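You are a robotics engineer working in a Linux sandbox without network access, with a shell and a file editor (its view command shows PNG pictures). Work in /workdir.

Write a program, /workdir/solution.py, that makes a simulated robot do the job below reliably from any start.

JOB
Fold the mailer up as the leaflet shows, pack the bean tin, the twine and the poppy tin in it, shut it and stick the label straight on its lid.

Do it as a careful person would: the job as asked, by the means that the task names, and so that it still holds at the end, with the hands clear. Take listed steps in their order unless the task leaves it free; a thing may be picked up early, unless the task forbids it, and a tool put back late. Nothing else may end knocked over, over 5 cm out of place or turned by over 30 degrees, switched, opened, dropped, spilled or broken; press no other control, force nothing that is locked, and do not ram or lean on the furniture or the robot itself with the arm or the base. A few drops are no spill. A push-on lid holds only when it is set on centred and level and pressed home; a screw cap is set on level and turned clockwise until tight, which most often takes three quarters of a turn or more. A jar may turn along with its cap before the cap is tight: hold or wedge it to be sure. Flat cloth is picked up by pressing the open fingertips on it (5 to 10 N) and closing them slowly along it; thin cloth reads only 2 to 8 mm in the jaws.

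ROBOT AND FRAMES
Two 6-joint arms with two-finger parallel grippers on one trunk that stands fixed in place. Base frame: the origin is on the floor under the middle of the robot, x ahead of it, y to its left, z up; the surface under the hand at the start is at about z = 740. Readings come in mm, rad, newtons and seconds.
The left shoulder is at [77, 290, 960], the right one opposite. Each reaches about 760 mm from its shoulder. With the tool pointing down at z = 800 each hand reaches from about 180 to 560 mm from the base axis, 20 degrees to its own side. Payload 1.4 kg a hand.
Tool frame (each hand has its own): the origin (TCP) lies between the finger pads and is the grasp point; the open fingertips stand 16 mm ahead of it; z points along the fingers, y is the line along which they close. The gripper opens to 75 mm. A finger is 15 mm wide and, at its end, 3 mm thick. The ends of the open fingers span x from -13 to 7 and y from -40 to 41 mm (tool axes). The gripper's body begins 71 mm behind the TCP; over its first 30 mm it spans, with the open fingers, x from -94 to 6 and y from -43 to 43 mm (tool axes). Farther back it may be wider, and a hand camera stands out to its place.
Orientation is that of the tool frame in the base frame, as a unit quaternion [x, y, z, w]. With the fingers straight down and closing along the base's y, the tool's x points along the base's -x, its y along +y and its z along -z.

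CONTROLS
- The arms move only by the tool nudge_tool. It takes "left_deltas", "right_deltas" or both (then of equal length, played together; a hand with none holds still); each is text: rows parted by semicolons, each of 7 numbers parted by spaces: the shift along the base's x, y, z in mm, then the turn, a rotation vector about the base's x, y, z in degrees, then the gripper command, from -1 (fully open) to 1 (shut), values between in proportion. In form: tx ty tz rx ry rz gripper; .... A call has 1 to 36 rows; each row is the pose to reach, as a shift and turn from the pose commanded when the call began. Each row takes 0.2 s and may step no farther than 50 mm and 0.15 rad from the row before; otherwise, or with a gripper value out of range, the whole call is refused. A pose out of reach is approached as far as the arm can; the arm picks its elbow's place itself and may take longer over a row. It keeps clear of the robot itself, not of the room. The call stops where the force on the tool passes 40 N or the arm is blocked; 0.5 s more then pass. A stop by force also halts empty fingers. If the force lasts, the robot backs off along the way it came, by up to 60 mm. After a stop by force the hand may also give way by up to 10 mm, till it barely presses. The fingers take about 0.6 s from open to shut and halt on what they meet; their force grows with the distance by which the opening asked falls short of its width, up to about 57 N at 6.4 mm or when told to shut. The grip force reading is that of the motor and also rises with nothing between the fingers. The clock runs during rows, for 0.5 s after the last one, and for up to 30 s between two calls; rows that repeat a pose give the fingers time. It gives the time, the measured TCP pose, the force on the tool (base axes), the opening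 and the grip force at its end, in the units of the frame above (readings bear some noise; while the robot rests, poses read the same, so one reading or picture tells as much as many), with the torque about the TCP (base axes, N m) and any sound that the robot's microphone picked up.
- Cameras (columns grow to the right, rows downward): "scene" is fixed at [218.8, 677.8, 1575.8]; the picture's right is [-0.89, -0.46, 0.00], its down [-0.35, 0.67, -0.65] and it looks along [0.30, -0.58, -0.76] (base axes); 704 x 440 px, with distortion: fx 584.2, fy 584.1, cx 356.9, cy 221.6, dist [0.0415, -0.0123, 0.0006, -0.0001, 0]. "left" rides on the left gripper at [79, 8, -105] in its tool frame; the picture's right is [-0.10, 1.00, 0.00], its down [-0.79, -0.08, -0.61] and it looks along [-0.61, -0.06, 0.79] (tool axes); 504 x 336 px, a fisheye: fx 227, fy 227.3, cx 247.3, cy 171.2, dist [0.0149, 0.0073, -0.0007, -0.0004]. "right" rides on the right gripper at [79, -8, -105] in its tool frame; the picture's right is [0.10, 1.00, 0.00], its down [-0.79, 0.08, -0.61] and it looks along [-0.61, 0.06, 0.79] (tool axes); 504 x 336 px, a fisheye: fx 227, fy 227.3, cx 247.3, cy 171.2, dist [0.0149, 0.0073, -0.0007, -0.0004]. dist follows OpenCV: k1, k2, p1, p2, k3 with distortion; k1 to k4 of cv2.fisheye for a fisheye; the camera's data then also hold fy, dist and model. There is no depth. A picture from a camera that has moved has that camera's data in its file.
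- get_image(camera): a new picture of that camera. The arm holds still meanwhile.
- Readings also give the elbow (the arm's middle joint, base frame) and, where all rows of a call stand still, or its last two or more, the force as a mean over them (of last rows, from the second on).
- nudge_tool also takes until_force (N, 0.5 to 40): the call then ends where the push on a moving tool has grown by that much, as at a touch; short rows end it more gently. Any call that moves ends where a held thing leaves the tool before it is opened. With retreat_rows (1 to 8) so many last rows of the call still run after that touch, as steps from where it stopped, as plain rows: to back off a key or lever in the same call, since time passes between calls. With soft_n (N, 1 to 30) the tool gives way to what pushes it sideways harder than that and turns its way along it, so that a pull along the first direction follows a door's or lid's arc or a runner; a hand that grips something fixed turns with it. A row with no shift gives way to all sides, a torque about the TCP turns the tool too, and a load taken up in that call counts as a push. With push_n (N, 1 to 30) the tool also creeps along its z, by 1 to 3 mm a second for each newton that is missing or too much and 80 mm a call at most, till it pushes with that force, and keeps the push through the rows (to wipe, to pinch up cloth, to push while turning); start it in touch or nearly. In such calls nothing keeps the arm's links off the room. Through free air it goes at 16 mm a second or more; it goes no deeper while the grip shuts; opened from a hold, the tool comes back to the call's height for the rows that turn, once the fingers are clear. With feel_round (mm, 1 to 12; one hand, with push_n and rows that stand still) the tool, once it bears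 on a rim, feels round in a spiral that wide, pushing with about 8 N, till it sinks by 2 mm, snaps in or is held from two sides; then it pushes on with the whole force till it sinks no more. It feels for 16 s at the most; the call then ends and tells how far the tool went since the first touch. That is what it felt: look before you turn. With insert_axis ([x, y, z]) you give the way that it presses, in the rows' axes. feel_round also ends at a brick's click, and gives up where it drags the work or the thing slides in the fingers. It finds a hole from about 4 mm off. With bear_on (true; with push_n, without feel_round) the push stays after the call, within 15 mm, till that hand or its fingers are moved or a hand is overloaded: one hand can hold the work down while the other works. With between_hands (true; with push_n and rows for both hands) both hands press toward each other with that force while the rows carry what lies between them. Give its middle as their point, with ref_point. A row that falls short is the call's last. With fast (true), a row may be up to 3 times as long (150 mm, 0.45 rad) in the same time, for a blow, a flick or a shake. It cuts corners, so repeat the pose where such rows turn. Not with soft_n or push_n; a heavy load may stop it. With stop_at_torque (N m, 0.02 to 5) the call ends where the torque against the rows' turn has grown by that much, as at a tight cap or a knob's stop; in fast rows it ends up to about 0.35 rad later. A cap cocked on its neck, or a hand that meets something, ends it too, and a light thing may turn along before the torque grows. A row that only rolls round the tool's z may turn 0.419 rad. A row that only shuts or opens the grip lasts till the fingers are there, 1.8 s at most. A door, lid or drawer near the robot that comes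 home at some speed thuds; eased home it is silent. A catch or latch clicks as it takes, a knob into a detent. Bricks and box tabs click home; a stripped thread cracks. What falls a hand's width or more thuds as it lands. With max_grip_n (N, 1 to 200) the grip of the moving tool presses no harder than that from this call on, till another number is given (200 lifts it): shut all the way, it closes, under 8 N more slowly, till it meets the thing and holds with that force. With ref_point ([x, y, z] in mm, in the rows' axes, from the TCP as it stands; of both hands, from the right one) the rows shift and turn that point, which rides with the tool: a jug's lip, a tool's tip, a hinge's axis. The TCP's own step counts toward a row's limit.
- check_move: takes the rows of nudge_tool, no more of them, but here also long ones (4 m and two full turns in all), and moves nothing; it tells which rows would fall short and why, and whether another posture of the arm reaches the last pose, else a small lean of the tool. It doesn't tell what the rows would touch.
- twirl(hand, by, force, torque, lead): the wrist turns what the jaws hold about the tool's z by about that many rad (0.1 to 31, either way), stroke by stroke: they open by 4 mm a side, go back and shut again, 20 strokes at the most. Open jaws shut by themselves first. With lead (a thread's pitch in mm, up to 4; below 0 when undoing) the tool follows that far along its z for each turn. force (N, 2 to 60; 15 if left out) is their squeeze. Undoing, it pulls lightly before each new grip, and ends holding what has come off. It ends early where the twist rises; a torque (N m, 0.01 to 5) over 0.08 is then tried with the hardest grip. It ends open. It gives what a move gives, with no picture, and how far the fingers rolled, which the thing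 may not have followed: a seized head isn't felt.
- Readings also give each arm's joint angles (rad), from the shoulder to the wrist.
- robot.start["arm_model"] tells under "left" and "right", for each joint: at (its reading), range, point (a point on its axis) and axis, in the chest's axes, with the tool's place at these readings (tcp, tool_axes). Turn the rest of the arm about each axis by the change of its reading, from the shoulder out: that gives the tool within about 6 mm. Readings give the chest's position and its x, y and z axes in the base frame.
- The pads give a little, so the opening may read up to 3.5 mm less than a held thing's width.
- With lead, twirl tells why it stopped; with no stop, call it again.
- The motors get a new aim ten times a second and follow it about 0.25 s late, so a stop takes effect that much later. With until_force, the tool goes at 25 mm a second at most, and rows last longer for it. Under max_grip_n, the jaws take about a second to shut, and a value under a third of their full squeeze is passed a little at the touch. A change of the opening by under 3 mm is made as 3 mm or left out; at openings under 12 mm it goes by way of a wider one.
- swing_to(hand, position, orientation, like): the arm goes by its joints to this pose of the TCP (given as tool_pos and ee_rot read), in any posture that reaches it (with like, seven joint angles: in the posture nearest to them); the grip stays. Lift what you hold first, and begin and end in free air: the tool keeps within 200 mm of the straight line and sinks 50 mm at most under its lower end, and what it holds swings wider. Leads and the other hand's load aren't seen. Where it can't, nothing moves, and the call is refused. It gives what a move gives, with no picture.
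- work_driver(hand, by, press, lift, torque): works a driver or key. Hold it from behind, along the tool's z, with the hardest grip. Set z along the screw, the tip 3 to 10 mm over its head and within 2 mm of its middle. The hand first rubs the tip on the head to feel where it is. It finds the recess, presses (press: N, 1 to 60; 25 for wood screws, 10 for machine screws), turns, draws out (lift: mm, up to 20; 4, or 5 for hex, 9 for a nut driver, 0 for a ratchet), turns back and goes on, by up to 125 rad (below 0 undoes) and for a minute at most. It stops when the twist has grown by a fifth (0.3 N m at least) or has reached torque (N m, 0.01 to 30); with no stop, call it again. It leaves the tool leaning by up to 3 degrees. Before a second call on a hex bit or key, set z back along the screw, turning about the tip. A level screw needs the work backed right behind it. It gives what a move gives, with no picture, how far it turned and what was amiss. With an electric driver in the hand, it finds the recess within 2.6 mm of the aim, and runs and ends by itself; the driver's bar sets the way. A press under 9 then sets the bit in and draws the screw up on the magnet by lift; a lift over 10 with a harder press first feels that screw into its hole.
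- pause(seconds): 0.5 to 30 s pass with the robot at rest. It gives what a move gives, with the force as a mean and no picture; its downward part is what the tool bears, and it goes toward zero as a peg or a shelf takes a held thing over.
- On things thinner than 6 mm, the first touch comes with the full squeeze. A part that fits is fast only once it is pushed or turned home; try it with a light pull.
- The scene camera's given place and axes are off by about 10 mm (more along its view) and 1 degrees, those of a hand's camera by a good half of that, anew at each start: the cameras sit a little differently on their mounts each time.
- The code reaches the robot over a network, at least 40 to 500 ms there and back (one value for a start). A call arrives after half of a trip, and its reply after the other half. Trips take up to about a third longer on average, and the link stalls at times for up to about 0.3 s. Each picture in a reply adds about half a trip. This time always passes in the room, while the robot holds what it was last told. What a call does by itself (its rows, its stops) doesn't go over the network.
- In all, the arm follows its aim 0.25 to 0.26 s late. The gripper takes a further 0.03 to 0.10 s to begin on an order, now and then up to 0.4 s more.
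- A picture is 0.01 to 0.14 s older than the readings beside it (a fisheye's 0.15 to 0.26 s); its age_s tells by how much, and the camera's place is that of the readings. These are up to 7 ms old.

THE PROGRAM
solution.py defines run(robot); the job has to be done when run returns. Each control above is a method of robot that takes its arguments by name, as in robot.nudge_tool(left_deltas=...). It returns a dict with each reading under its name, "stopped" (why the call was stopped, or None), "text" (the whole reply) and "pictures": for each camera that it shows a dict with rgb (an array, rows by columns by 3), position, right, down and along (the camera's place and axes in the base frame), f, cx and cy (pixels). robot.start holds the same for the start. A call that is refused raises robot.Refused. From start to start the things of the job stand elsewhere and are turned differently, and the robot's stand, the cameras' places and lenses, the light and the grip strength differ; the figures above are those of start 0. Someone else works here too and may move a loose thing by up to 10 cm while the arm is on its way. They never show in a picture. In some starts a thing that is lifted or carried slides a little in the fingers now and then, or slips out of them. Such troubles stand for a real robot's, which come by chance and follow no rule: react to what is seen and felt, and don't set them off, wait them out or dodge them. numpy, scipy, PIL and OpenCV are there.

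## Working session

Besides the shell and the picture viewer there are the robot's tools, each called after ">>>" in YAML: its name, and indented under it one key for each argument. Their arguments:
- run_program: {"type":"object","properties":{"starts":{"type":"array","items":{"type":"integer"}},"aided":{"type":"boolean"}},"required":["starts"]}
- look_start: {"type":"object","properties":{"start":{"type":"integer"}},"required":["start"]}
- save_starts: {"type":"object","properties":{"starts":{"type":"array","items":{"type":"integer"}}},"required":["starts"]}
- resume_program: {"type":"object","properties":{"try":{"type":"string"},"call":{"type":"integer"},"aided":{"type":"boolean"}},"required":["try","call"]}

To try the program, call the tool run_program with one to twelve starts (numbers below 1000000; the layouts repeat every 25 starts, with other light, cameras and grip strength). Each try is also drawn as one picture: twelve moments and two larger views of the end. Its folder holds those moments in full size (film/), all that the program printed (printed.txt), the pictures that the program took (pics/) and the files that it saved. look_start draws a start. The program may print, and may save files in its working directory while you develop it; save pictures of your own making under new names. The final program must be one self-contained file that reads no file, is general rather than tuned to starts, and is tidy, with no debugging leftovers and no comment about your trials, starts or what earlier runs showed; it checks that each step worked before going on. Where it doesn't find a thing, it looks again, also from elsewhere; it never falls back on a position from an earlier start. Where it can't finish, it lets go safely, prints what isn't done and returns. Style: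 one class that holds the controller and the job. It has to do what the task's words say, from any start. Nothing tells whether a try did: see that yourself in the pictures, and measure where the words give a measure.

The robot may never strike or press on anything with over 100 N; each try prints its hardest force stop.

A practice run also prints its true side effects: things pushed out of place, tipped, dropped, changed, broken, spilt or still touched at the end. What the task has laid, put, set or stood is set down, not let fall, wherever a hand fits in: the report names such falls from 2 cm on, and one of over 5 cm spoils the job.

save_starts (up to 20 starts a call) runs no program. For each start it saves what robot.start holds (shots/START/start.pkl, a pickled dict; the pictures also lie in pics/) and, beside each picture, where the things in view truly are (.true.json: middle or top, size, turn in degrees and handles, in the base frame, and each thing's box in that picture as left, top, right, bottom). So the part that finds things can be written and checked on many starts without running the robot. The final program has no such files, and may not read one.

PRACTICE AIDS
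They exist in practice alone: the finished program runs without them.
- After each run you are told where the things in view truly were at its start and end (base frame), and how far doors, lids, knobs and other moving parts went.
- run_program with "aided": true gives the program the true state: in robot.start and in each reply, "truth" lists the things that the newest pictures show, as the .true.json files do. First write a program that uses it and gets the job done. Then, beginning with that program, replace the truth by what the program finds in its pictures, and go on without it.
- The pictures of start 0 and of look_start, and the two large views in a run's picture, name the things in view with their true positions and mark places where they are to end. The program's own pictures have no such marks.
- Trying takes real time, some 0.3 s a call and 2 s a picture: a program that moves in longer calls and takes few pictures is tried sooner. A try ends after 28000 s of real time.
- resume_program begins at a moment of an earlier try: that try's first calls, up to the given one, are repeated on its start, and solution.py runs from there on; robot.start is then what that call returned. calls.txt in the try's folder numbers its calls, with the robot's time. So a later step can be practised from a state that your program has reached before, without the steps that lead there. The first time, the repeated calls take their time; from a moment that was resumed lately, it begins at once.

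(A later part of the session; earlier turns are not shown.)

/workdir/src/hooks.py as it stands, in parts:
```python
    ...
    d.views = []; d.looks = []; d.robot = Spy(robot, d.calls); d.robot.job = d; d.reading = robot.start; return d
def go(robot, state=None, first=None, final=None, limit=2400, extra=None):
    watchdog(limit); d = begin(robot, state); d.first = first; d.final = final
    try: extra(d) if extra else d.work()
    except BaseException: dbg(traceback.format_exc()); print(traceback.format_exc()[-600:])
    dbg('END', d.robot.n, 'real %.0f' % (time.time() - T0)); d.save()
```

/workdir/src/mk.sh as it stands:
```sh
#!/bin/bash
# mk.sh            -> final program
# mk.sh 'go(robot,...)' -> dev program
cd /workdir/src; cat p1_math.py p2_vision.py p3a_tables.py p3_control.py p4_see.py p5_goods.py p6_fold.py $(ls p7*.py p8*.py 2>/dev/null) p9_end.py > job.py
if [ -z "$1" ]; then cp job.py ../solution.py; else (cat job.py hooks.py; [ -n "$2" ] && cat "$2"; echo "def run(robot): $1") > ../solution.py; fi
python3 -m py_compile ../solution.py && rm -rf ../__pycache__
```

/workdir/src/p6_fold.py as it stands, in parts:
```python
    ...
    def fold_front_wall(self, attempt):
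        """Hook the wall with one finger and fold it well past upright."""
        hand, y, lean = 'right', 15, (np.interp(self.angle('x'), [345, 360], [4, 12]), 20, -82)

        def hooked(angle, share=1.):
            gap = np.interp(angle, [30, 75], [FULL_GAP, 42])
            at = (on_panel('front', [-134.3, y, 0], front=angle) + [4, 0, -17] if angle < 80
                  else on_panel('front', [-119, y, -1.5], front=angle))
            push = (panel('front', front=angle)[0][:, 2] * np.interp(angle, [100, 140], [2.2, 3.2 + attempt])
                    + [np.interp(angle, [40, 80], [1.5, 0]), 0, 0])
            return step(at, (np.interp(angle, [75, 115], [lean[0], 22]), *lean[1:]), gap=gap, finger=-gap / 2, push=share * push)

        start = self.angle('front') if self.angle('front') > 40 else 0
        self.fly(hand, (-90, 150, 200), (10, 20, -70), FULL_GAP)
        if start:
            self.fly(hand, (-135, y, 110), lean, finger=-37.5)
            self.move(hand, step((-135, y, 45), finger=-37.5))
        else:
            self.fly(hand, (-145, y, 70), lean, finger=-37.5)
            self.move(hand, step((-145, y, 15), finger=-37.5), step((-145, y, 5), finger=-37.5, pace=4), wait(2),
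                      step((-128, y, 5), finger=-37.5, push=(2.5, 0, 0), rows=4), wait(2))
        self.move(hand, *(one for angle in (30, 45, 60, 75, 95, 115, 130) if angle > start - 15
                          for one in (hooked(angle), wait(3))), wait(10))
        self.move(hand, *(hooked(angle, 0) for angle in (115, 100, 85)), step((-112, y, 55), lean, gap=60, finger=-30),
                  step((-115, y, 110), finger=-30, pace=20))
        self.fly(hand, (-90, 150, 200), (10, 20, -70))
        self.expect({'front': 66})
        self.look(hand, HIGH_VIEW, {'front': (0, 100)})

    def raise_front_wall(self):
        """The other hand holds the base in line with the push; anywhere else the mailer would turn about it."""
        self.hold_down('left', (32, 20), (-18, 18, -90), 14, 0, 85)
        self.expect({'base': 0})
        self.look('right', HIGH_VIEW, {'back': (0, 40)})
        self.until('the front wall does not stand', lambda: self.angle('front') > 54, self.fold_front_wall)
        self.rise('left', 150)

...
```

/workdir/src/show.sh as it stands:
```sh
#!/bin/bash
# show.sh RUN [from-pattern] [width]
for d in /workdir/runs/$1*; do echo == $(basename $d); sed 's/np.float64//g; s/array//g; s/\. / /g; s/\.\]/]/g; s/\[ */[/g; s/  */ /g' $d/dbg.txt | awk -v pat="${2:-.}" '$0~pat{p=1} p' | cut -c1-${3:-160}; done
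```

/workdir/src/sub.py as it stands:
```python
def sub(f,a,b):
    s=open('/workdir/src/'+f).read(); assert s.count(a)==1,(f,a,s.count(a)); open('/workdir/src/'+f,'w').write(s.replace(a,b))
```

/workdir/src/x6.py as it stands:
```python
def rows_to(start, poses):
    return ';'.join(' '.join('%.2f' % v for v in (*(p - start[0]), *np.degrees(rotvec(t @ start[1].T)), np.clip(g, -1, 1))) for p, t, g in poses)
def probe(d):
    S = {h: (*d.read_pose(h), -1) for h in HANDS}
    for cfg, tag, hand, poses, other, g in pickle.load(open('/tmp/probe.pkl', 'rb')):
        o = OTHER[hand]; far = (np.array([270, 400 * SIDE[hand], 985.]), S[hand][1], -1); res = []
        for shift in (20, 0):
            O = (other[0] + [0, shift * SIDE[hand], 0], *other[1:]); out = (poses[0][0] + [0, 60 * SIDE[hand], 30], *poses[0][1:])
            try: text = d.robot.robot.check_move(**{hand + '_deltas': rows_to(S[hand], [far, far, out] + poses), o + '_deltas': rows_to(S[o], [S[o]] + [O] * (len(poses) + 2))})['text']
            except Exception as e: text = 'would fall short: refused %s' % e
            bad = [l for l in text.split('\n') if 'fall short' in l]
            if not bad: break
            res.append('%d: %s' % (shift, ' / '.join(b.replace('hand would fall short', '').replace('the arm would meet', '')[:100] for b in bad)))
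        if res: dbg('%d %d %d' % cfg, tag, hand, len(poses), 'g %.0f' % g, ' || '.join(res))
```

```bash
cd /workdir/src; python3 - <<'E'
from sub import sub
sub('p6_fold.py',"[4, 12]), 20, -82)","[4, 12]), 28, -82)")
sub('p6_fold.py',"(-18, 18, -90), 14","(-18, 24, -90), 14")
sub('hooks.py',"""def go(robot, state=None, first=None, final=None, limit=2400, extra=None):
""","""def go(robot, state=None, first=None, final=None, limit=2400, extra=None, until=None):
    if until: limit = until - time.time()
    if until and limit < 420: return
""")
E
./mk.sh "go(robot,until=$(( $(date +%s) + 3000 )))"; tail -2 ../solution.py
```

```text
    dbg('END', d.robot.n, 'real %.0f' % (time.time() - T0)); d.save()
def run(robot): go(robot,until=1798574344)
```

>>> run_program:
  starts: [7,3,8,2]
  aided: true

```text
start 7: the program ran to its end; ended at 1375 s after 697 calls; force stops 1, the hardest at 40 N; side effects: none; picture: runs/087_start7/film.png
truly, at the start (base frame, mm): mailer middle [421.0, -37.0, 741.0], turned -89.0 degrees; bean tin middle [421.0, -383.0, 748.0], turned -120.0 degrees; mailer inside top [425.0, -37.0, 743.0], turned -89.0 degrees; twine middle [679.0, -358.0, 749.0], turned -129.0 degrees; poppy tin middle [572.0, -266.0, 748.0], turned -148.0 degrees; label middle [507.0, 372.0, 815.0], turned -76.0 degrees; mailer left front ear middle [321.0, 83.0, 741.0], turned to -0.0 degrees (shut 90.0, open 0.0); mailer front wall middle [323.0, -40.0, 741.0], turned to 0.0 degrees (shut 90.0, open 0.0); mailer left outer wall middle [418.0, 98.0, 741.0], turned to 0.0 degrees (shut 90.0, open 0.0); mailer left wall top middle [417.0, 138.0, 741.0], turned to 0.0 degrees (shut 90.0, open 0.0); mailer left inner wall middle [416.0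, 177.0, 741.0], turned to 0.0 degrees (shut 90.0, open 0.0); mailer right front ear middle [327.0, -162.0, 741.0], turned to -0.0 degrees (shut 90.0, open 0.0); mailer left back ear middle [515.0, 88.0, 741.0], turned to 0.0 degrees (shut 90.0, open 0.0); mailer back wall middle [519.0, -35.0, 741.0], turned to -0.0 degrees (shut 90.0, open 0.0); mailer right outer wall middle [424.0, -172.0, 741.0], turned to 0.0 degrees (shut 90.0, open 0.0); mailer right wall top middle [425.0, -212.0, 741.0], turned to 0.0 degrees (shut 90.0, open 0.0)
truly, at the end (base frame, mm): label middle [367.0, -20.0, 814.0], turned -90.0 degrees; mailer right wall top middle [365.0, -114.0, 815.0], turned to 80.6 degrees (shut 90.0, open 0.0); mailer right outer wall middle [365.0, -117.0, 778.0], turned to 89.7 degrees (shut 90.0, open 0.0); mailer right inner wall middle [365.0, -110.0, 780.0], turned to 98.8 degrees (shut 90.0, open 0.0); mailer lid middle [367.0, -18.0, 812.0], turned to 91.2 degrees (shut 90.0, open 0.0); mailer front wall middle [304.0, -18.0, 778.0], turned to 89.3 degrees (shut 90.0, open 0.0); mailer left wall top middle [368.0, 77.0, 815.0], turned to 80.1 degrees (shut 90.0, open 0.0); label feeder middle [538.0, 379.0, 777.0], turned -74.0 degrees; new foam ring middle [415.0, 650.0, 754.0], turned 0.0 degrees; mailer left inner wall middle [367.0, 73.0, 780.0], turned to 99.2 degrees (shut 90.0, open 0.0); mailer left outer wall middle [368.0, 80.0, 778.0], turned to 89.7 degrees (shut 90.0, open 0.0); scrap tray middle [575.0, 540.0, 752.0], turned -90.0 degrees
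truly, parts that move: mailer left front ear turns from 90 (shut) to 0 (open) degrees: -0 at the start, -0 to 156.3 on the way, 89.6 at the end; mailer front wall turns from 90 (shut) to 0 (open) degrees: 0 at the start, 0 to 126.6 on the way, 89.3 at the end; mailer left outer wall turns from 90 (shut) to 0 (open) degrees: 0 at the start, -0.9 to 90.3 on the way, 89.7 at the end; mailer left wall top turns from 90 (shut) to 0 (open) degrees: 0 at the start, -5.3 to 98.2 on the way, 80.1 at the end; mailer left inner wall turns from 90 (shut) to 0 (open) degrees: 0 at the start, 0 to 114 on the way, 99.2 at the end; mailer right front ear turns from 90 (shut) to 0 (open) degrees: -0 at the start, -0 to 156.5 on the way, 89.6 at the end; mailer left back ear turns from 90 (shut) to 0 (open) degrees: 0 at the start, -19.6 to 158.9 on the way, 89.6 at the end; mailer back wall turns from 90 (shut) to 0 (open) degrees: -0 at the start, -0.2 to 152.3 on the way, 91 at the end

start 3: the program ran to its end; ended at 1421 s after 686 calls; force stops 0; side effects: none; picture: runs/087_start3/film.png
truly, at the start (base frame, mm): mailer middle [322.0, 20.0, 741.0], turned -127.0 degrees; bean tin middle [364.0, -285.0, 748.0], turned 19.0 degrees; mailer inside top [325.0, 18.0, 743.0], turned -127.0 degrees; twine middle [456.0, -355.0, 749.0], turned 100.0 degrees; poppy tin middle [564.0, -319.0, 748.0], turned -44.0 degrees; label middle [476.0, 386.0, 815.0], turned -126.0 degrees; mailer front wall middle [244.0, 79.0, 741.0], turned to 0.0 degrees (shut 90.0, open 0.0); mailer left front ear middle [318.0, 176.0, 741.0], turned to -0.0 degrees (shut 90.0, open 0.0); mailer right front ear middle [172.0, -21.0, 741.0], turned to -0.0 degrees (shut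 90.0, open 0.0); mailer left outer wall middle [403.0, 129.0, 741.0], turned to 0.0 degrees (shut 90.0, open 0.0); mailer right outer wall middle [242.0, -88.0, 741.0], turned to -0.0 degrees (shut 90.0, open 0.0); mailer left wall top middle [426.0, 161.0, 741.0], turned to 0.0 degrees (shut 90.0, open 0.0); mailer back wall middle [401.0, -38.0, 741.0], turned to -0.0 degrees (shut 90.0, open 0.0); mailer right wall top middle [218.0, -120.0, 741.0], turned to 0.0 degrees (shut 90.0, open 0.0); mailer left back ear middle [473.0, 61.0, 741.0], turned to 0.0 degrees (shut 90.0, open 0.0); mailer left inner wall middle [450.0, 192.0, 741.0], turned to 0.0 degrees (shut 90.0, open 0.0)
truly, at the end (base frame, mm): label middle [456.0, -39.0, 814.0], turned -120.0 degrees; mailer right wall top middle [415.0, -125.0, 815.0], turned to 81.1 degrees (shut 90.0, open 0.0); mailer right outer wall middle [413.0, -128.0, 778.0], turned to 89.7 degrees (shut 90.0, open 0.0); mailer right inner wall middle [416.0, -122.0, 780.0], turned to 98.3 degrees (shut 90.0, open 0.0); mailer lid middle [460.0, -42.0, 812.0], turned to 91.2 degrees (shut 90.0, open 0.0); mailer front wall middle [406.0, -12.0, 778.0], turned to 89.3 degrees (shut 90.0, open 0.0); mailer tuck flap middle [408.0, -13.0, 777.0], turned to 88.5 degrees (shut 90.0, open 0.0); label feeder middle [506.0, 364.0, 777.0], turned -126.0 degrees; scrap tray middle [425.0, 590.0, 752.0], turned -90.0 degrees; mailer left wall top middle [506.0, 42.0, 815.0], turned to 81.5 degrees (shut 90.0, open 0.0); new foam ring middle [265.0, 700.0, 754.0], turned 0.0 degrees; mailer left inner wall middle [504.0, 39.0, 780.0], turned to 97.9 degrees (shut 90.0, open 0.0); mailer left outer wall middle [507.0, 45.0, 778.0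], turned to 89.7 degrees (shut 90.0, open 0.0)
truly, parts that move: mailer front wall turns from 90 (shut) to 0 (open) degrees: 0 at the start, 0 to 125.6 on the way, 89.3 at the end; mailer left front ear turns from 90 (shut) to 0 (open) degrees: -0 at the start, -0 to 155.7 on the way, 89.6 at the end; mailer right front ear turns from 90 (shut) to 0 (open) degrees: -0 at the start, -0 to 157 on the way, 89.6 at the end; mailer left outer wall turns from 90 (shut) to 0 (open) degrees: 0 at the start, -0.9 to 90.3 on the way, 89.7 at the end; mailer right outer wall turns from 90 (shut) to 0 (open) degrees: -0 at the start, -0 to 90.3 on the way, 89.7 at the end; mailer left wall top turns from 90 (shut) to 0 (open) degrees: 0 at the start, -5.3 to 98.2 on the way, 81.5 at the end; mailer back wall turns from 90 (shut) to 0 (open) degrees: -0 at the start, -0 to 153.5 on the way, 91 at the end; mailer right wall top turns from 90 (shut) to 0 (open) degrees: 0 at the start, -0.7 to 98 on the way, 81.1 at the end

start 8: the program ran to its end; ended at 1622 s after 756 calls; force stops 3, the hardest at 45 N; side effects: none; picture: runs/087_start8/film.png
truly, at the start (base frame, mm): mailer middle [355.0, 63.0, 741.0], turned -86.0 degrees; bean tin middle [266.0, -197.0, 748.0], turned 103.0 degrees; mailer inside top [359.0, 63.0, 743.0], turned -86.0 degrees; twine middle [453.0, -296.0, 749.0], turned 150.0 degrees; poppy tin middle [532.0, -178.0, 748.0], turned -14.0 degrees; label middle [370.0, 376.0, 815.0], turned -55.0 degrees; mailer front wall middle [257.0, 56.0, 741.0], turned to 0.0 degrees (shut 90.0, open 0.0); mailer left front ear middle [249.0, 178.0, 741.0], turned to -0.0 degrees (shut 90.0, open 0.0); mailer left outer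 wall middle [345.0, 197.0, 741.0], turned to 0.0 degrees (shut 90.0, open 0.0); mailer right front ear middle [267.0, -67.0, 741.0], turned to -0.0 degrees (shut 90.0, open 0.0); mailer left wall top middle [342.0, 237.0, 741.0], turned to 0.0 degrees (shut 90.0, open 0.0); mailer right outer wall middle [364.0, -72.0, 741.0], turned to -0.0 degrees (shut 90.0, open 0.0); mailer back wall middle [453.0, 70.0, 741.0], turned to -0.0 degrees (shut 90.0, open 0.0); mailer left inner wall middle [339.0, 276.0, 741.0], turned to 0.0 degrees (shut 90.0, open 0.0); mailer left back ear middle [442.0, 192.0, 741.0], turned to 0.0 degrees (shut 90.0, open 0.0); mailer right wall top middle [367.0, -112.0, 741.0], turned to 0.0 degrees (shut 90.0, open 0.0)
truly, at the end (base frame, mm): mailer middle [375.0, -58.0, 741.0], turned -90.0 degrees; bean tin middle [551.0, -357.0, 748.0], turned -1.0 degrees; mailer inside top [379.0, -58.0, 743.0], turned -90.0 degrees; poppy tin middle [551.0, -286.0, 748.0], turned 0.0 degrees; label middle [369.0, 377.0, 815.0], turned -55.0 degrees; mailer tuck flap middle [442.0, -59.0, 967.0], turned to 0.2 degrees (shut 90.0, open 0.0); mailer right wall top middle [375.0, -154.0, 815.0], turned to 79.9 degrees (shut 90.0, open 0.0); mailer right lid wing middle [440.0, -173.0, 875.0], turned to 0.1 degrees (shut 90.0, open 0.0); mailer lid middle [440.0, -59.0, 874.0], turned to 0.2 degrees (shut 90.0, open 0.0); mailer left lid wing middle [440.0, 56.0, 875.0], turned to 0.3 degrees (shut 90.0, open 0.0); mailer front wall middle [314.0, -58.0, 778.0], turned to 90.6 degrees (shut 90.0, open 0.0); mailer right inner wall middle [375.0, -150.0, 780.0], turned to 99.4 degrees (shut 90.0, open 0.0); mailer right outer wall middle [375.0,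 -157.0, 778.0], turned to 89.7 degrees (shut 90.0, open 0.0); mailer back wall middle [438.0, -59.0, 778.0], turned to 88.5 degrees (shut 90.0, open 0.0); mailer left front ear middle [337.0, 53.0, 776.0], turned to 53.2 degrees (shut 90.0, open 0.0); mailer left inner wall middle [376.0, 156.0, 742.0], turned to -0.0 degrees (shut 90.0, open 0.0)
truly, parts that move: mailer front wall turns from 90 (shut) to 0 (open) degrees: 0 at the start, 0 to 124.2 on the way, 90.6 at the end; mailer left front ear turns from 90 (shut) to 0 (open) degrees: -0 at the start, -1 to 92.3 on the way, 53.2 at the end; mailer left outer wall turns from 90 (shut) to 0 (open) degrees: 0 at the start, -0.1 to 0.5 on the way, 0 at the end; mailer right front ear turns from 90 (shut) to 0 (open) degrees: -0 at the start, -0 to 156.3 on the way, 89.6 at the end; mailer left wall top turns from 90 (shut) to 0 (open) degrees: 0 at the start, -0.2 to 0.4 on the way, -0 at the end; mailer right outer wall turns from 90 (shut) to 0 (open) degrees: -0 at the start, -0.1 to 90.3 on the way, 89.7 at the end; mailer back wall turns from 90 (shut) to 0 (open) degrees: -0 at the start, -0 to 148.9 on the way, 88.5 at the end; mailer left inner wall turns from 90 (shut) to 0 (open) degrees: 0 at the start, -0.2 to 0.2 on the way, -0 at the end
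Setback in breaking the creases: the left inner crease is not broken.
Setback in the left wall: the left strip does not rise.
Setback in the left wall: the left strip does not rise.
Not done: the left wall, packing, the wings, shutting the lid, laying the label, pressing the label on.

start 2: the program ran to its end; ended at 918 s after 481 calls; force stops 0; side effects: none; picture: runs/087_start2/film.png
truly, at the start (base frame, mm): mailer middle [334.0, -46.0, 741.0], turned -71.0 degrees; bean tin middle [267.0, -289.0, 748.0], turned 60.0 degrees; mailer inside top [338.0, -44.0, 743.0], turned -71.0 degrees; twine middle [568.0, -186.0, 749.0], turned 54.0 degrees; poppy tin middle [524.0, -330.0, 748.0], turned 11.0 degrees; label middle [456.0, 367.0, 815.0], turned -88.0 degrees; mailer left outer wall middle [289.0, 82.0, 741.0], turned to 0.0 degrees (shut 90.0, open 0.0); mailer left front ear middle [202.0, 38.0, 741.0], turned to -0.0 degrees (shut 90.0, open 0.0); mailer left wall top middle [276.0, 119.0, 741.0], turned to 0.0 degrees (shut 90.0, open 0.0); mailer left inner wall middle [263.0, 156.0, 741.0], turned to 0.0 degrees (shut 90.0, open 0.0); mailer left back ear middle [384.0, 102.0, 741.0], turned to 0.0 degrees (shut 90.0, open 0.0); mailer front wall middle [242.0, -78.0, 741.0], turned to 0.0 degrees (shut 90.0, open 0.0); mailer back wall middle [427.0, -13.0, 741.0], turned to -0.0 degrees (shut 90.0, open 0.0); mailer right front ear middle [284.0, -193.0, 741.0], turned to -0.0 degrees (shut 90.0, open 0.0); mailer right wall top middle [392.0, -211.0, 741.0], turned to 0.0 degrees (shut 90.0, open 0.0); mailer right inner wall middle [405.0, -248.0, 741.0], turned to 0.0 degrees (shut 90.0, open 0.0)
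truly, at the end (base frame, mm): mailer middle [372.0, -2.0, 741.0], turned -95.0 degrees; bean tin middle [443.0, -345.0, 748.0], turned -1.0 degrees; mailer inside top [376.0, -2.0, 743.0], turned -95.0 degrees; twine middle [532.0, -249.0, 749.0], turned 39.0 degrees; poppy tin middle [524.0, -330.0, 748.0], turned 11.0 degrees; label middle [456.0, 367.0, 815.0], turned -88.0 degrees; mailer right lid wing middle [425.0, -122.0, 875.0], turned to -0.1 degrees (shut 90.0, open 0.0); mailer tuck flap middle [437.0, -8.0, 967.0], turned to 0.3 degrees (shut 90.0, open 0.0); mailer right wall top middle [363.0, -97.0, 815.0], turned to 80.6 degrees (shut 90.0, open 0.0); mailer lid middle [435.0, -8.0, 874.0], turned to -1.5 degrees (shut 90.0, open 0.0); mailer left lid wing middle [445.0, 106.0, 875.0], turned to -0.0 degrees (shut 90.0, open 0.0); mailer right inner wall middle [364.0, -93.0, 780.0], turned to 98.8 degrees (shut 90.0, open 0.0); mailer right outer wall middle [363.0, -100.0, 778.0], turned to 89.7 degrees (shut 90.0, open 0.0); mailer front wall middle [310.0, 3.0, 778.0], turned to 89.6 degrees (shut 90.0, open 0.0); mailer left front ear middle [346.0, 96.0, 777.0], turned to 89.1 degrees (shut 90.0, open 0.0); mailer left back ear middle [414.0, 91.0, 777.0], turned to 85.9 degrees (shut 90.0, open 0.0)
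truly, parts that move: mailer left outer wall turns from 90 (shut) to 0 (open) degrees: 0 at the start, -1.1 to 0.4 on the way, 0.1 at the end; mailer left front ear turns from 90 (shut) to 0 (open) degrees: -0 at the start, -0 to 157.6 on the way, 89.1 at the end; mailer left wall top turns from 90 (shut) to 0 (open) degrees: 0 at the start, -5.3 to 0.3 on the way, -1.3 at the end; mailer left inner wall turns from 90 (shut) to 0 (open) degrees: 0 at the start, 0 to 52.3 on the way, 13 at the end; mailer left back ear turns from 90 (shut) to 0 (open) degrees: 0 at the start, -19.1 to 157.1 on the way, 85.9 at the end; mailer front wall turns from 90 (shut) to 0 (open) degrees: 0 at the start, 0 to 126.6 on the way, 89.6 at the end; mailer back wall turns from 90 (shut) to 0 (open) degrees: -0 at the start, -0 to 152.4 on the way, 89.8 at the end; mailer right front ear turns from 90 (shut) to 0 (open) degrees: -0 at the start, -0 to 157.6 on the way, 89.6 at the end
Setback in the right wall: deltas must be text of numbers, spaces and semicolons.
Setback in the right wall: deltas must be text of numbers, spaces and semicolons.
Not done: the right wall, the left wall, packing, the wings, shutting the lid, laying the label, pressing the label on.
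```

```bash
cd /workdir; src/show.sh 087_start8 . 200 | cut -c1-200 | head -175
```

```text
== 087_start8
6 park l [-51 380 247] err [1 4 3] op 75 x=355 y=63 yaw=4
calibrated {'left': '0.6', 'right': '0.4', 'scene': '0.0'} [358.5 65.5 4.7] ([355.0, 63.0, 741.0], 4.0)
 left lag [6.6 25.8 18.6 19 18.8 16.9] bias [-2.4 -2.3 -0 -3 1.7 0 ] foot [0.4 1.4 -3.4] cam [2.7 -2.8 -5.3]
 right lag [3.9 26.7 17.7 18.1 18.4 19.9] bias [0.2 -1.7 -2.7 0.1 -0.2 0.8] foot [-0.6 -2.2 -0 ] cam [9.3 2.3 -4.2]
namespace(near=(216.0), right=(-396.0), far=(734.0))
59 spot bean tin scene (([272.2, -194 ]), -77, (1.2)) err (([-0.6, 1.6]), 0)
60 spot twine scene (([459.7, -290.9]), -9, (2.3)) err (([-1.2, 1.4]), 21)
61 spot poppy tin scene (([537.5, -173 ]), -14, (1.6)) err (([-1 , 0.4]), 0)
62 spot label scene (([370.2, 379.6]), 36, (0.6)) err (([0.5, 0.9]), 1)
63 park l [-59 372 246] err [-1 2 3] op 75 x=359 y=65
65 spot bean tin right (([272.4, -195.3]), -76, (0.6)) err (([-0.3, 0.3]), 1)
73 spot twine right (([460.7, -292.9]), -78, (0.6)) err (([-0.3, -0.6]), -48)
81 spot poppy tin right (([540.1, -173.6]), -13, (0.8)) err (([1.7, -0.3]), 1)
87 set_aside r [175 353 57] err [3 -8 -2] op 68 
92 LOOK r 515 0.90 | off: | 
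99 rise r [108 136 99] err [2 -2 0] op 0 x=371 y=13 yaw=2
103 LOOK r 521 0.91 | off: | 
calibrated {'left': '0.8', 'right': '0.8', 'scene': '0.0'} [371.7 12.5 1.4] ([367.0, 10.0, 742.0], 1.0)
 left lag [6.6 25.6 14.8 17.4 18.8 16.7] bias [-0.4 -3.7 3.2 -2.2 0.8 1 ] foot [0.8 2.4 -3.1] cam [2.3 -2.8 -3.3]
 right lag [3.9 26.9 16.9 15.2 19.6 21.2] bias [-0.4 -2 -2.2 -2.8 -0.8 1 ] foot [-1 -3 0.3] cam [9.2 2.3 -3.8]
namespace(near=(220.0), right=(-396.0), far=(738.0))
MARK prepare call 168 real 263
172 LOOK r 646 0.97 | off: | 
191 look r [-16 176 173] err [-1 1 3] op 75 x=402 y=19
194 LOOK r 651 0.97 front=-0 | off: | 
211 look r [-14 174 172] err [1 -1 2] op 74 front=14 x=419 y=23
214 LOOK r 642 0.96 front=15 | off: | 
230 look r [-15 177 171] err [0 2 1] op 75 Rinner=23 x=421 y=47
233 LOOK r 622 0.94 Rinner=23 | off: | 
250 look l [-17 177 169] err [-2 2 -1] op 75 y=49
253 LOOK l 641 0.95 Linner=1 | off: | 
269 look l [-17 177 169] err [-2 2 -1] op 75 x=419 y=51
272 LOOK l 641 0.95 Linner=3 | off: Linner+3 | 
288 look l [-16 178 170] err [-1 3 -0] op 75 y=53
291 LOOK l 642 0.95 Linner=4 | off: Linner+4 | 
307 look l [-15 177 170] err [-0 2 -0] op 75 x=417
310 LOOK l 642 0.95 Linner=4 | off: Linner+4 | 
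326 look l [-16 179 170] err [-1 4 -0] op 75 x=415 y=58
329 LOOK l 635 0.95 Linner=5 | off: Linner+5 | 
345 look l [-16 177 170] err [-1 2 -0] op 75 y=62
348 LOOK l 632 0.95 Linner=6 | off: Linner+6 | 
 >> 351 ['stopped in row 6 (left hand): the force on the tool passed its limit at 40 N (the readings are from after the stop); the commanded pose is now the measured one']
364 look l [-20 176 163] err [-5 1 -7] op 75 x=410 y=66
367 LOOK l 629 0.94 Linner=7 | off: Ltop-7 Linner+7 | 
383 look l [-20 177 163] err [-5 2 -7] op 74 x=408
386 LOOK l 628 0.94 Linner=8 | off: Ltop-8 Linner+8 | 
SETBACK RuntimeError: the left inner crease is not broken ['carry_out', 'break_creases', 'break_crease', 'until']
387 withdraw l [-17 174 164] err [-5 0 -6] op 74 
389 withdraw r [-26 226 241] err [-5 2 6] op 75 
391 take_stock l [-34 206 229] err [-4 1 -6] op 74 
395 LOOK r 639 0.93 front=15 back=-1 | off: Linner+8 Ltop-8 | 
399 LOOK r 608 0.93 | off: Linner+8 Ltop-8 | 
 >> 403 ['stopped in row 6 (left hand): the force on the tool passed its limit at 45 N (the readings are from after the stop); the commanded pose is now the measured one']
 >> 404 ['stopped in row 18 (left hand): the force on the tool passed its limit at 41 N (the readings are from after the stop); the commanded pose is now the measured one']
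417 look l [-22 176 159] err [-7 1 -11] op 75 x=410
420 LOOK l 622 0.94 Linner=13 | off: Ltop-12 Linner+13 | 
421 break_creases l [-34 205 229] err [-4 0 -6] op 75 
433 look r [-24 176 168] err [-9 1 -2] op 75 x=391 y=73 yaw=-4 tilt=3
436 LOOK r 606 0.95 back=2 base=3 | off: Linner+12 Ltop-12 | 
450 look r [-16 174 174] err [-1 -1 4] op 75 x=363 yaw=-10
453 LOOK r 614 0.95 back=2 base=4 | off: Linner+13 Ltop-11 | 
 >> 463 ['stopped in row 12 (right hand): the held thing left the tool; the commanded pose is now the measured one']
467 look r [-18 175 171] err [-3 -0 1] op 75 x=353 y=76 yaw=-12 tilt=7
470 LOOK r 578 0.93 back=5 base=8 | off: Linner+12 Ltop-11 | 
485 look r [-14 175 172] err [1 -0 2] op 75 back=21 x=335 y=78 yaw=-14 tilt=0
488 LOOK r 568 0.92 back=18 base=0 | off: Linner+13 Ltop-11 back-3 | 
489 drag r [-43 40 87] err [-3 -0 -6] op 0 
494 rise r [33 111 99] err [5 -4 0] op 0 x=370 y=15 yaw=-4
498 LOOK r 601 0.94 | off: Linner+12 Ltop-12 | 
506 rise r [-21 172 101] err [8 -5 3] op 0 back=23 x=374 y=6 yaw=-1
510 LOOK r 602 0.94 | off: Linner+12 Ltop-12 | 
MARK break_creases call 510 real 878
517 LOOK r 430 0.84 back=22 | off: Ltop-11 | 
519 fold_front_wall r [-109 24 66] err [-1 3 -9] op 75 
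520 fold_front_wall r [-101 23 6] err [-10 1 -4] op 75 front=12
522 fold_front_wall r [-16 16 45] err [-10 -3 -7] op 42 front=124
523 fold_front_wall r [-83 13 119] err [3 -7 5] op 60 front=70
528 LOOK r 414 0.85 front=70 | off: Ltop-10 | 
529 rise l [35 20 143] err [4 -0 -6] op 0 x=381 tilt=24
MARK raise_front_wall call 529 real 920
532 hold_down l [-14 202 7] err [-8 4 4] op 52 x=375 tilt=0
533 bear_down l [-15 203 5] err [-9 5 2] op 52 F [-1 -2 27] 
537 LOOK r 516 0.86 back=22 | off: | 
540 fold_back_wall r [-43 62 188] err [-3 0 -2] op 0 lid=7 back=117
541 fold_back_wall r [29 55 28] err [25 -7 18] op 0 F [2 4 22] back=146 Rbe=-20 lid=2 Lbe=-20
542 fold_back_wall r [27 55 26] err [23 -7 16] op 0 F [2 3 22] back=149 Rbe=-28 Lbe=-28
543 fold_back_wall r [124 173 261] err [4 3 1] op 0 Lbe=-12 back=85
547 LOOK r 425 0.79 back=85 lid=-2 | off: | 
MARK raise_back_wall call 549 real 977
550 hold_front_wall r [-71 193 164] err [-1 3 -6] op 50 Rbe=-12
551 hold_front_wall r [-87 58 109] err [-4 3 -6] op 50 
552 hold_front_wall r [-61 54 45] err [0 -1 -3] op 2 front=91 back=80 x=371
557 LOOK l 537 0.83 front=94 | off: | 
558 carry r [-50 56 45] err [-8 -3 -0] op 2 x=381 y=3
559 bear_down r [-67 51 44] err [-7 -2 -1] op 2 F [-6 1 16] front=93
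563 LOOK l 425 0.72 | off: front+4 Rtop-8 x-1 | 
568 fold_ear l [-38 101 17] err [-0 38 -6] op 0 Lfe=92 x=383 y=-10 yaw=1
569 fold_ear l [-25 197 174] err [5 -3 4] op 0 
573 LOOK l 441 0.80 Lfe=85 front=96 | off: front+4 Rtop-8 Lfe-7 | 
575 fold_ear l [99 196 50] err [-1 1 -9] op 0 
578 fold_ear l [57 65 28] err [0 4 -2] op 0 Lbe=158 back=67
579 fold_ear l [-22 197 176] err [8 -3 6] op 0 Lbe=88
583 LOOK l 474 0.81 Lbe=99 back=66 | off: front+4 Rtop-8 Lfe-7 Lbe+11 y+2 | 
584 release_front_wall r [-55 51 40] err [-2 6 -4] op 55 front=72 Lfe=54 x=385
585 rise r [-48 44 125] err [6 -1 1] op 55 front=70 back=70 Rbe=-9
589 LOOK r 588 0.92 front=70 | off: Lfe+28 Linner+8 Lbe+11 Ltop-10 x-2 y+2 | 
592 hold_front_wall l [-62 55 47] err [-0 0 -1] op 2 front=90 lid=0 x=382
597 LOOK r 537 0.91 front=91 | off: Lfe+27 Lbe+8 Ltop-10 Linner+7 y+2 | 
602 fold_ear r [-35 65 27] err [6 2 2] op 0 Rfe=156
603 fold_ear r [-23 196 176] err [7 -4 6] op 0 Rfe=90
607 LOOK r 492 0.82 Rfe=83 front=90 | off: Lfe+27 Lbe+9 Ltop-10 Rfe-7 Linner+8 y+1 | 
612 fold_ear r [57 62 24] err [-3 1 -6] op 0 Rbe=157 back=59
613 fold_ear r [-22 196 175] err [8 -4 5] op 0 
614 look r [-30 207 236] err [-0 2 1] op 0 Rbe=88
617 LOOK r 466 0.82 Rbe=92 back=59 | off: Lfe+28 Lbe+9 Ltop-9 Rfe-8 Linner+8 Rbe+4 x-1 y+2 | 
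MARK fold_ears call 617 real 1284
619 raise_strip r [-19 264 53] err [-7 2 -7] op 0 
621 raise_strip r [-14 51 123] err [-2 -2 -3] op 0 Rinner=42 Rtop=9 Router=90 Rbe=90
622 raise_strip r [-11 235 82] err [1 5 -8] op 0 Rinner=24 Rtop=1 Router=43
623 look r [-31 207 238] err [-1 2 3] op 0 Rbe=88
626 LOOK r 487 0.78 Router=41 Rinner=23 back=59 | off: Lfe+28 Lbe+8 Ltop-10 Rfe-9 Linner+8 x-2 y+2 | 
628 reach_behind_lid r [212 61 142] err [-7 -1 -7] op 0 
629 nudge r [45 65 215] err [9 3 1] op 0 front=92 tuck=-2 lid=6 back=92 x=380 yaw=-1
630 nudge r [183 153 211] err [3 3 3] op 0 back=86 lid=1
634 LOOK r 461 0.80 back=84 lid=2 | off: Lfe+28 Lbe+10 Ltop-10 Rfe-9 Linner+8 x-2 | 
 >> 637 ['the left forearm leant on something, up to 4 N']
637 nudge r [48 63 214] err [12 1 0] op 0 lid=6 back=92 x=378
638 nudge r [186 150 210] err [5 0 2] op 0 back=86 lid=1
642 LOOK r 433 0.73 back=84 lid=2 | off: Lfe+27 Lbe+12 Ltop-9 Rfe-10 Linner+9 x-2 y+2 | 
644 roll_strip r [-17 230 82] err [-5 0 -8] op 0 
647 roll_strip r [-13 90 25] err [-1 -5 -3] op 26 Rinner=65 Router=89 Rtop=97 Rbe=90 x=380
648 seat_strip r [-13 90 26] err [-1 -5 -6] op 23 Rinner=67
649 seat_strip r [-15 98 28] err [-3 2 -6] op 15 Rinner=102 Rtop=72 y=-16
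650 seat_strip r [-14 95 33] err [-2 -1 -1] op 30 front=90 back=84
651 seat_strip r [-17 100 24] err [-5 5 -8] op 14 
652 seat_strip r [-18 105 26] err [-6 9 -8] op 14 Rinner=115 Rtop=60 y=-22
653 seat_strip r [-25 110 3] err [-13 15 -25] op 10 F [-1 5 9] Rinner=108 Rtop=72
654 seat_strip r [-24 110 3] err [-12 15 -25] op 9 F [-1 6 9] 
655 seat_strip r [-24 110 3] err [-12 15 -25] op 9 F [1 4 10] 
656 seat_strip r [-20 98 10] err [-8 2 -18] op 30 Rinner=105 Rtop=74
657 seat_strip r [-18 107 25] err [-6 11 -7] op 9 Rinner=103 Rtop=77
 >> 658 ['heard: click, click']
658 seat_strip r [-19 109 24] err [-7 13 -4] op 9 F [-2 7 24] Rinner=101 Rtop=80
659 seat_strip r [-19 101 21] err [-7 5 -7] op 30 back=88
MARK roll_right_wall call 661 real 1513
662 release_front_wall l [-61 48 45] err [-4 -6 -2] op 55 
663 rise l [-58 48 126] err [-1 -7 2] op 55 tuck=0
667 LOOK l 644 0.79 front=90 | off: Lfe+26 Linner+8 x-2 Ltop-10 | 
669 hold_front_wall r [-67 51 109] err [-6 -4 -6] op 50 
670 hold_front_wall r [-67 52 44] err [-5 -3 -4] op 8 x=376
671 bear_down r [-67 53 43] err [-1 1 -1] op 2 F [2 1 20] x=373
675 LOOK l 432 0.85 front=90 | off: Lfe+25 Lbe+9 y+2 | 
676 carry r [-43 91 43] err [-3 -1 -1] op 2 x=387 y=-56 yaw=1
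681 LOOK l 470 0.87 | off: Lfe+24 Lbe+7 x-1 y+3 | 
683 raise_strip l [-17 264 55] err [-5 2 -5] op 0 
686 raise_strip l [-15 234 82] err [-3 4 -8] op 0 
690 LOOK l 391 0.84 Louter=-1 Linner=12 back=89 | off: Lfe+23 Lbe+8 x-1 y+3 | 
695 raise_strip l [-14 234 83] err [-2 4 -7] op 0 
699 LOOK l 413 0.87 Louter=1 Linner=8 back=89 | off: Lfe+22 Lbe+8 | 
702 raise_strip l [-16 251 -0] err [-4 11 -3] op 0 
708 LOOK l 391 0.85 Louter=0 Linner=9 back=89 | off: Lfe+21 Lbe+8 x-2 y+3 | 
SETBACK RuntimeError: the left strip does not rise ['carry_out', 'roll_left_wall', 'roll_wall', 'until', 'act', 'until']
717 LOOK r 697 0.82 front=90 back=89 | off: Lfe+17 Linner+8 Lbe+9 Ltop-10 | 
720 hold_front_wall r [-66 53 42] err [-4 -2 -6] op 2 x=382
725 LOOK l 434 0.85 front=90 | off: Lfe+16 Lbe+7 y+2 | 
727 raise_strip l [-17 263 54] err [-5 1 -6] op 0 
730 raise_strip l [-13 233 82] err [-1 3 -8] op 0 
734 LOOK l 384 0.84 Louter=-1 Linner=12 back=89 | off: Lfe+15 Lbe+8 y+3 | 
736 raise_strip l [-18 262 54] err [-6 -0 -6] op 0 
737 raise_strip l [-13 250 0] err [-1 10 -3] op 0 
739 raise_strip l [-13 234 83] err [-1 4 -7] op 0 
743 LOOK l 402 0.86 Louter=0 Linner=10 back=89 | off: Lfe+14 Lbe+8 y+3 | 
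745 raise_strip l [-19 264 58] err [-7 2 -2] op 0 
746 raise_strip l [-15 250 1] err [-3 10 -2] op 0 
```

```bash
cd /workdir; src/show.sh 087_start2 . 200 | awk '/MARK prepare/{exit} {print}'; src/show.sh 087_start2 "MARK raise_back" 230
```

```text
== 087_start2
6 park l [87 493 246] err [-1 5 3] op 75 x=334 y=-46 yaw=19
calibrated {'left': '1.2', 'right': '2.6', 'scene': '0.0'} [346.5 -45 19.8] ([334.0, -46.0, 741.0], 19.0)
 left lag [5.8 25.1 18.5 18.1 19 17.9] bias [0.5 -0.8 -4.4 -1.1 -1.4 -0.1] foot [9.7 -2 1.2] cam [-0.1 4.3 -1.3]
 right lag [8.8 21.8 18.4 19.5 19.5 22.3] bias [-0.4 0.4 -3.7 -1.1 -0.8 0.6] foot [-9 0.3 1.2] cam [-2.1 1.8 0.7]
namespace(near=(176.0), right=(-396.0), far=(686.0))
59 spot bean tin scene (([272.7, -287.5]), 67, (5.4)) err (([-8.6, 1 ]), 7)
60 search r [-94 205 219] err [-2 -1 0] op 75 x=347
61 spot bean tin right (([276.7, -289 ]), 59, (0.9)) err (([-4.6, -0.5]), -1)
62 spot twine scene (([580.9, -183.1]), -61, (1.7)) err (([-0.7, 0.2]), 65)
63 spot poppy tin scene (([538.5, -327.6]), 12, (1.9)) err (([-0.1, 0 ]), 1)
64 spot label scene (([465.7, 367.1]), 2, (0.7)) err (([0.3, -1.7]), 0)
67 spot bean tin right (([282.6, -287.7]), 61, (0.6)) err (([1.3, 0.8]), 1)
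75 spot twine right (([573.2, -188.6]), -11, (0.8)) err (([-8.3, -5.3]), -65)
86 LOOK r 480 0.98 | off: y-2 | 
94 rise r [-92 138 102] err [9 2 3] op 0 x=318 y=5 yaw=6
98 LOOK r 448 0.98 | off: x+2 | 
99 drag r [36 -117 94] err [-4 -7 1] op 0 
103 rise r [109 -98 100] err [11 -1 2] op 0 x=361 y=-1 yaw=-1
107 LOOK r 459 0.96 | off: | 
calibrated {'left': '2.1', 'right': '3.3', 'scene': '0.1'} [359.3 1.7 0.1] ([349.0, -2.0, 742.0], -1.0)
 left lag [5.4 28.2 19 18.1 19.3 16.5] bias [0.5 -2 -4 -1.1 -1.1 0.4] foot [8.5 -1.3 -1.5] cam [-0.4 4.6 -1.7]
 right lag [8.1 23.6 15.9 16.9 18.6 21.2] bias [-0.4 -0.7 -3.5 -3.7 -0.7 -0.5] foot [-7 -0.7 0.4] cam [-2.3 1.5 0.7]
namespace(near=(172.0), right=(-392.0), far=(682.0))
172 prepare l [-32 208 238] err [-2 3 3] op 75 x=359 y=2
== 087_start2
MARK raise_back_wall call 313 real 499
314 hold_front_wall r [-72 191 169] err [-2 1 -1] op 50 Rbe=-19
316 hold_front_wall r [-56 52 53] err [5 -3 5] op 3 front=90 back=83 x=369 y=10
321 LOOK l 552 0.86 front=94 | off: front+3 | 
322 carry r [-43 66 53] err [-1 -3 -0] op 3 x=384 y=1
327 LOOK l 536 0.94 | off: | 
332 fold_ear l [-35 64 25] err [4 1 0] op 0 Lfe=158
333 fold_ear l [-19 194 179] err [11 -6 9] op 0 Lfe=90
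337 LOOK l 479 0.86 Lfe=84 front=95 | off: front+4 Lfe-6 x-4 y+2 | 
342 fold_ear l [55 62 25] err [-0 1 -4] op 0 Lbe=157 front=92 back=75
343 fold_ear l [-21 197 177] err [9 -3 7] op 0 
344 look l [-28 206 238] err [2 1 3] op 0 Lbe=86
347 LOOK l 413 0.78 Lbe=90 back=75 | off: Lfe-6 Lbe+4 y+3 | 
348 release_front_wall r [-56 60 52] err [-1 -2 -1] op 55 front=71
353 LOOK r 570 0.90 front=72 | off: y+3 | 
355 hold_front_wall l [-88 56 109] err [-6 1 -6] op 50 
356 hold_front_wall l [-58 52 49] err [3 -3 1] op 3 front=90 lid=0 y=-1
361 LOOK r 479 0.90 front=91 | off: Lbe+9 | 
366 fold_ear r [-34 66 28] err [6 3 2] op 0 Rfe=158
367 fold_ear r [-23 193 175] err [7 -7 5] op 0 Rfe=90
371 LOOK r 458 0.86 Rfe=84 front=94 | off: front+3 Lbe+10 Rfe-6 x-5 y+2 | 
374 fold_ear r [106 118 6] err [1 -2 2] op 0 Rbe=-14
376 fold_ear r [63 64 29] err [3 3 -0] op 0 Rbe=149 back=63
377 fold_ear r [-21 196 177] err [9 -4 7] op 0 
378 look r [-28 206 238] err [2 1 3] op 0 Rbe=82
381 LOOK r 411 0.82 Rbe=88 back=63 | off: Lbe+12 Rfe-7 Rbe+5 | 
MARK fold_ears call 381 real 779
383 raise_strip r [-20 267 57] err [-8 5 -3] op 0 
384 raise_strip r [-10 239 7] err [2 -1 4] op 0 Rinner=23
385 raise_strip r [-11 51 126] err [1 -2 0] op 0 Rinner=43 Rtop=10 Router=88 Rbe=88
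386 raise_strip r [-8 237 83] err [4 7 -7] op 0 Rinner=24 Rtop=1 Router=41
390 LOOK r 513 0.85 Router=37 Rinner=22 back=60 | off: front+3 Lbe+13 Rfe-8 | 
 >> 393 ['the left forearm leant on something, up to 4 N']
393 nudge r [49 66 214] err [13 4 -0] op 0 front=92 tuck=-2 lid=6 back=92 x=380 y=-3 yaw=-2
394 nudge r [182 151 213] err [2 1 5] op 0 back=87 lid=2
398 LOOK r 418 0.81 back=85 lid=2 | off: front+3 Lbe+14 back-3 Rfe-9 | 
400 roll_strip r [-16 231 86] err [-4 1 -4] op 0 Router=39
401 roll_strip r [-15 188 54] err [-3 -1 -1] op 10 Rbe=82
403 roll_strip r [-11 85 31] err [1 -10 3] op 26 Rinner=85 Router=89 Rtop=76 Rbe=89 back=84
404 seat_strip r [-11 89 31] err [1 -6 -1] op 15 Rinner=98
405 seat_strip r [-15 99 31] err [-3 3 -3] op 14 Rinner=115 Rtop=59 x=383 y=-11 tilt=2
406 seat_strip r [-12 103 14] err [-0 7 -14] op 9 F [-0 6 13] Rinner=106 Rtop=74 tilt=0
407 seat_strip r [-12 103 14] err [-0 7 -14] op 9 F [1 4 12] 
408 seat_strip r [-12 103 14] err [-0 7 -14] op 9 F [1 5 13] 
409 seat_strip r [-19 101 13] err [-7 6 -15] op 30 
410 seat_strip r [-17 102 28] err [-5 7 -4] op 9 
411 seat_strip r [-13 103 22] err [-1 7 -6] op 10 F [-0 6 18] 
412 seat_strip r [-14 102 21] err [-2 7 -7] op 9 F [2 4 17] 
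413 seat_strip r [-14 102 21] err [-2 7 -7] op 9 F [1 2 16] 
414 seat_strip r [-14 99 20] err [-2 3 -8] op 30 
415 seat_strip r [-16 102 27] err [-4 6 -5] op 9 
416 seat_strip r [-12 103 20] err [0 7 -8] op 10 F [0 5 17] 
417 seat_strip r [-12 103 19] err [-0 7 -9] op 9 F [-1 5 16] 
418 seat_strip r [-12 103 19] err [-0 7 -9] op 9 F [-1 5 16] 
419 seat_strip r [-15 101 18] err [-3 6 -10] op 30 
420 seat_strip r [-17 102 27] err [-5 6 -5] op 9 
421 seat_strip r [-13 102 21] err [-1 7 -7] op 10 F [-0 4 16] 
422 seat_strip r [-13 102 20] err [-1 7 -8] op 9 F [-1 6 16] 
423 seat_strip r [-13 102 20] err [-1 7 -8] op 9 F [-1 4 16] 
424 seat_strip r [-14 99 19] err [-2 3 -9] op 30 
425 seat_strip r [-16 102 27] err [-4 6 -5] op 9 
426 seat_strip r [-12 102 23] err [-0 7 -5] op 10 F [-1 5 18] 
427 seat_strip r [-12 102 22] err [-0 7 -6] op 9 F [-2 6 18] 
428 seat_strip r [-12 102 22] err [-0 7 -6] op 9 F [-2 5 19] Rinner=104 Rtop=76
430 seat_strip r [-16 102 28] err [-4 6 -4] op 9 
431 seat_strip r [-12 102 23] err [-0 7 -5] op 10 F [-0 4 18] 
432 seat_strip r [-12 102 22] err [-0 7 -6] op 9 F [-1 7 18] 
433 seat_strip r [-12 102 22] err [-0 6 -6] op 9 F [-2 5 18] 
435 seat_strip r [-16 101 28] err [-4 6 -4] op 9 
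438 seat_strip r [-13 102 27] err [-1 7 -1] op 9 F [-2 6 21] Rinner=101 Rtop=79
439 seat_strip r [-18 100 25] err [-6 5 -3] op 30 
440 seat_strip r [-17 91 124] err [5 -4 4] op 30 
444 LOOK r 411 0.80 Router=98 Rinner=37 back=83 | off: Lbe+14 Rfe-8 Rinner-65 | 
446 reach_behind_lid r [215 58 146] err [-4 -4 -3] op 0 tuck=0
447 nudge r [47 65 216] err [10 3 2] op 0 lid=8 back=91 x=380
448 nudge r [185 151 212] err [5 1 4] op 0 lid=1
452 LOOK r 372 0.80 back=89 lid=2 | off: Lbe+15 Rinner-65 | 
SETBACK Refused: deltas must be text of numbers, spaces and semicolons ['carry_out', 'roll_right_wall', 'roll_wall', 'until', 'act', 'press_ridge', 'move', 'glide', 'play', 'play', 'g', 'call', '_answer']
 >> 457 ['heard: click, click']
457 withdraw l [-60 56 49] err [0 -8 -0] op 41 front=88 y=-9
459 withdraw r [-16 82 77] err [-4 -4 -1] op 40 Rtop=81 Rinner=99
460 rise r [-7 80 206] err [5 -6 7] op 40 x=384
465 LOOK r 680 0.83 front=91 back=87 | off: Rtop-33 Rinner-61 Lbe+15 back-4 front+3 y+2 Rfe-7 | 
473 LOOK r 402 0.77 front=91 | off: Lbe+16 Rfe-7 Rinner-61 | 
SETBACK Refused: deltas must be text of numbers, spaces and semicolons ['carry_out', 'roll_right_wall', 'roll_wall', 'until', 'act', 'press_ridge', 'move', 'glide', 'play', 'play', 'g', 'call', '_answer']
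480 withdraw r [-9 91 78] err [3 -5 -1] op 40 lid=-3 x=382 y=2 yaw=-4
END 481 real 1173
```

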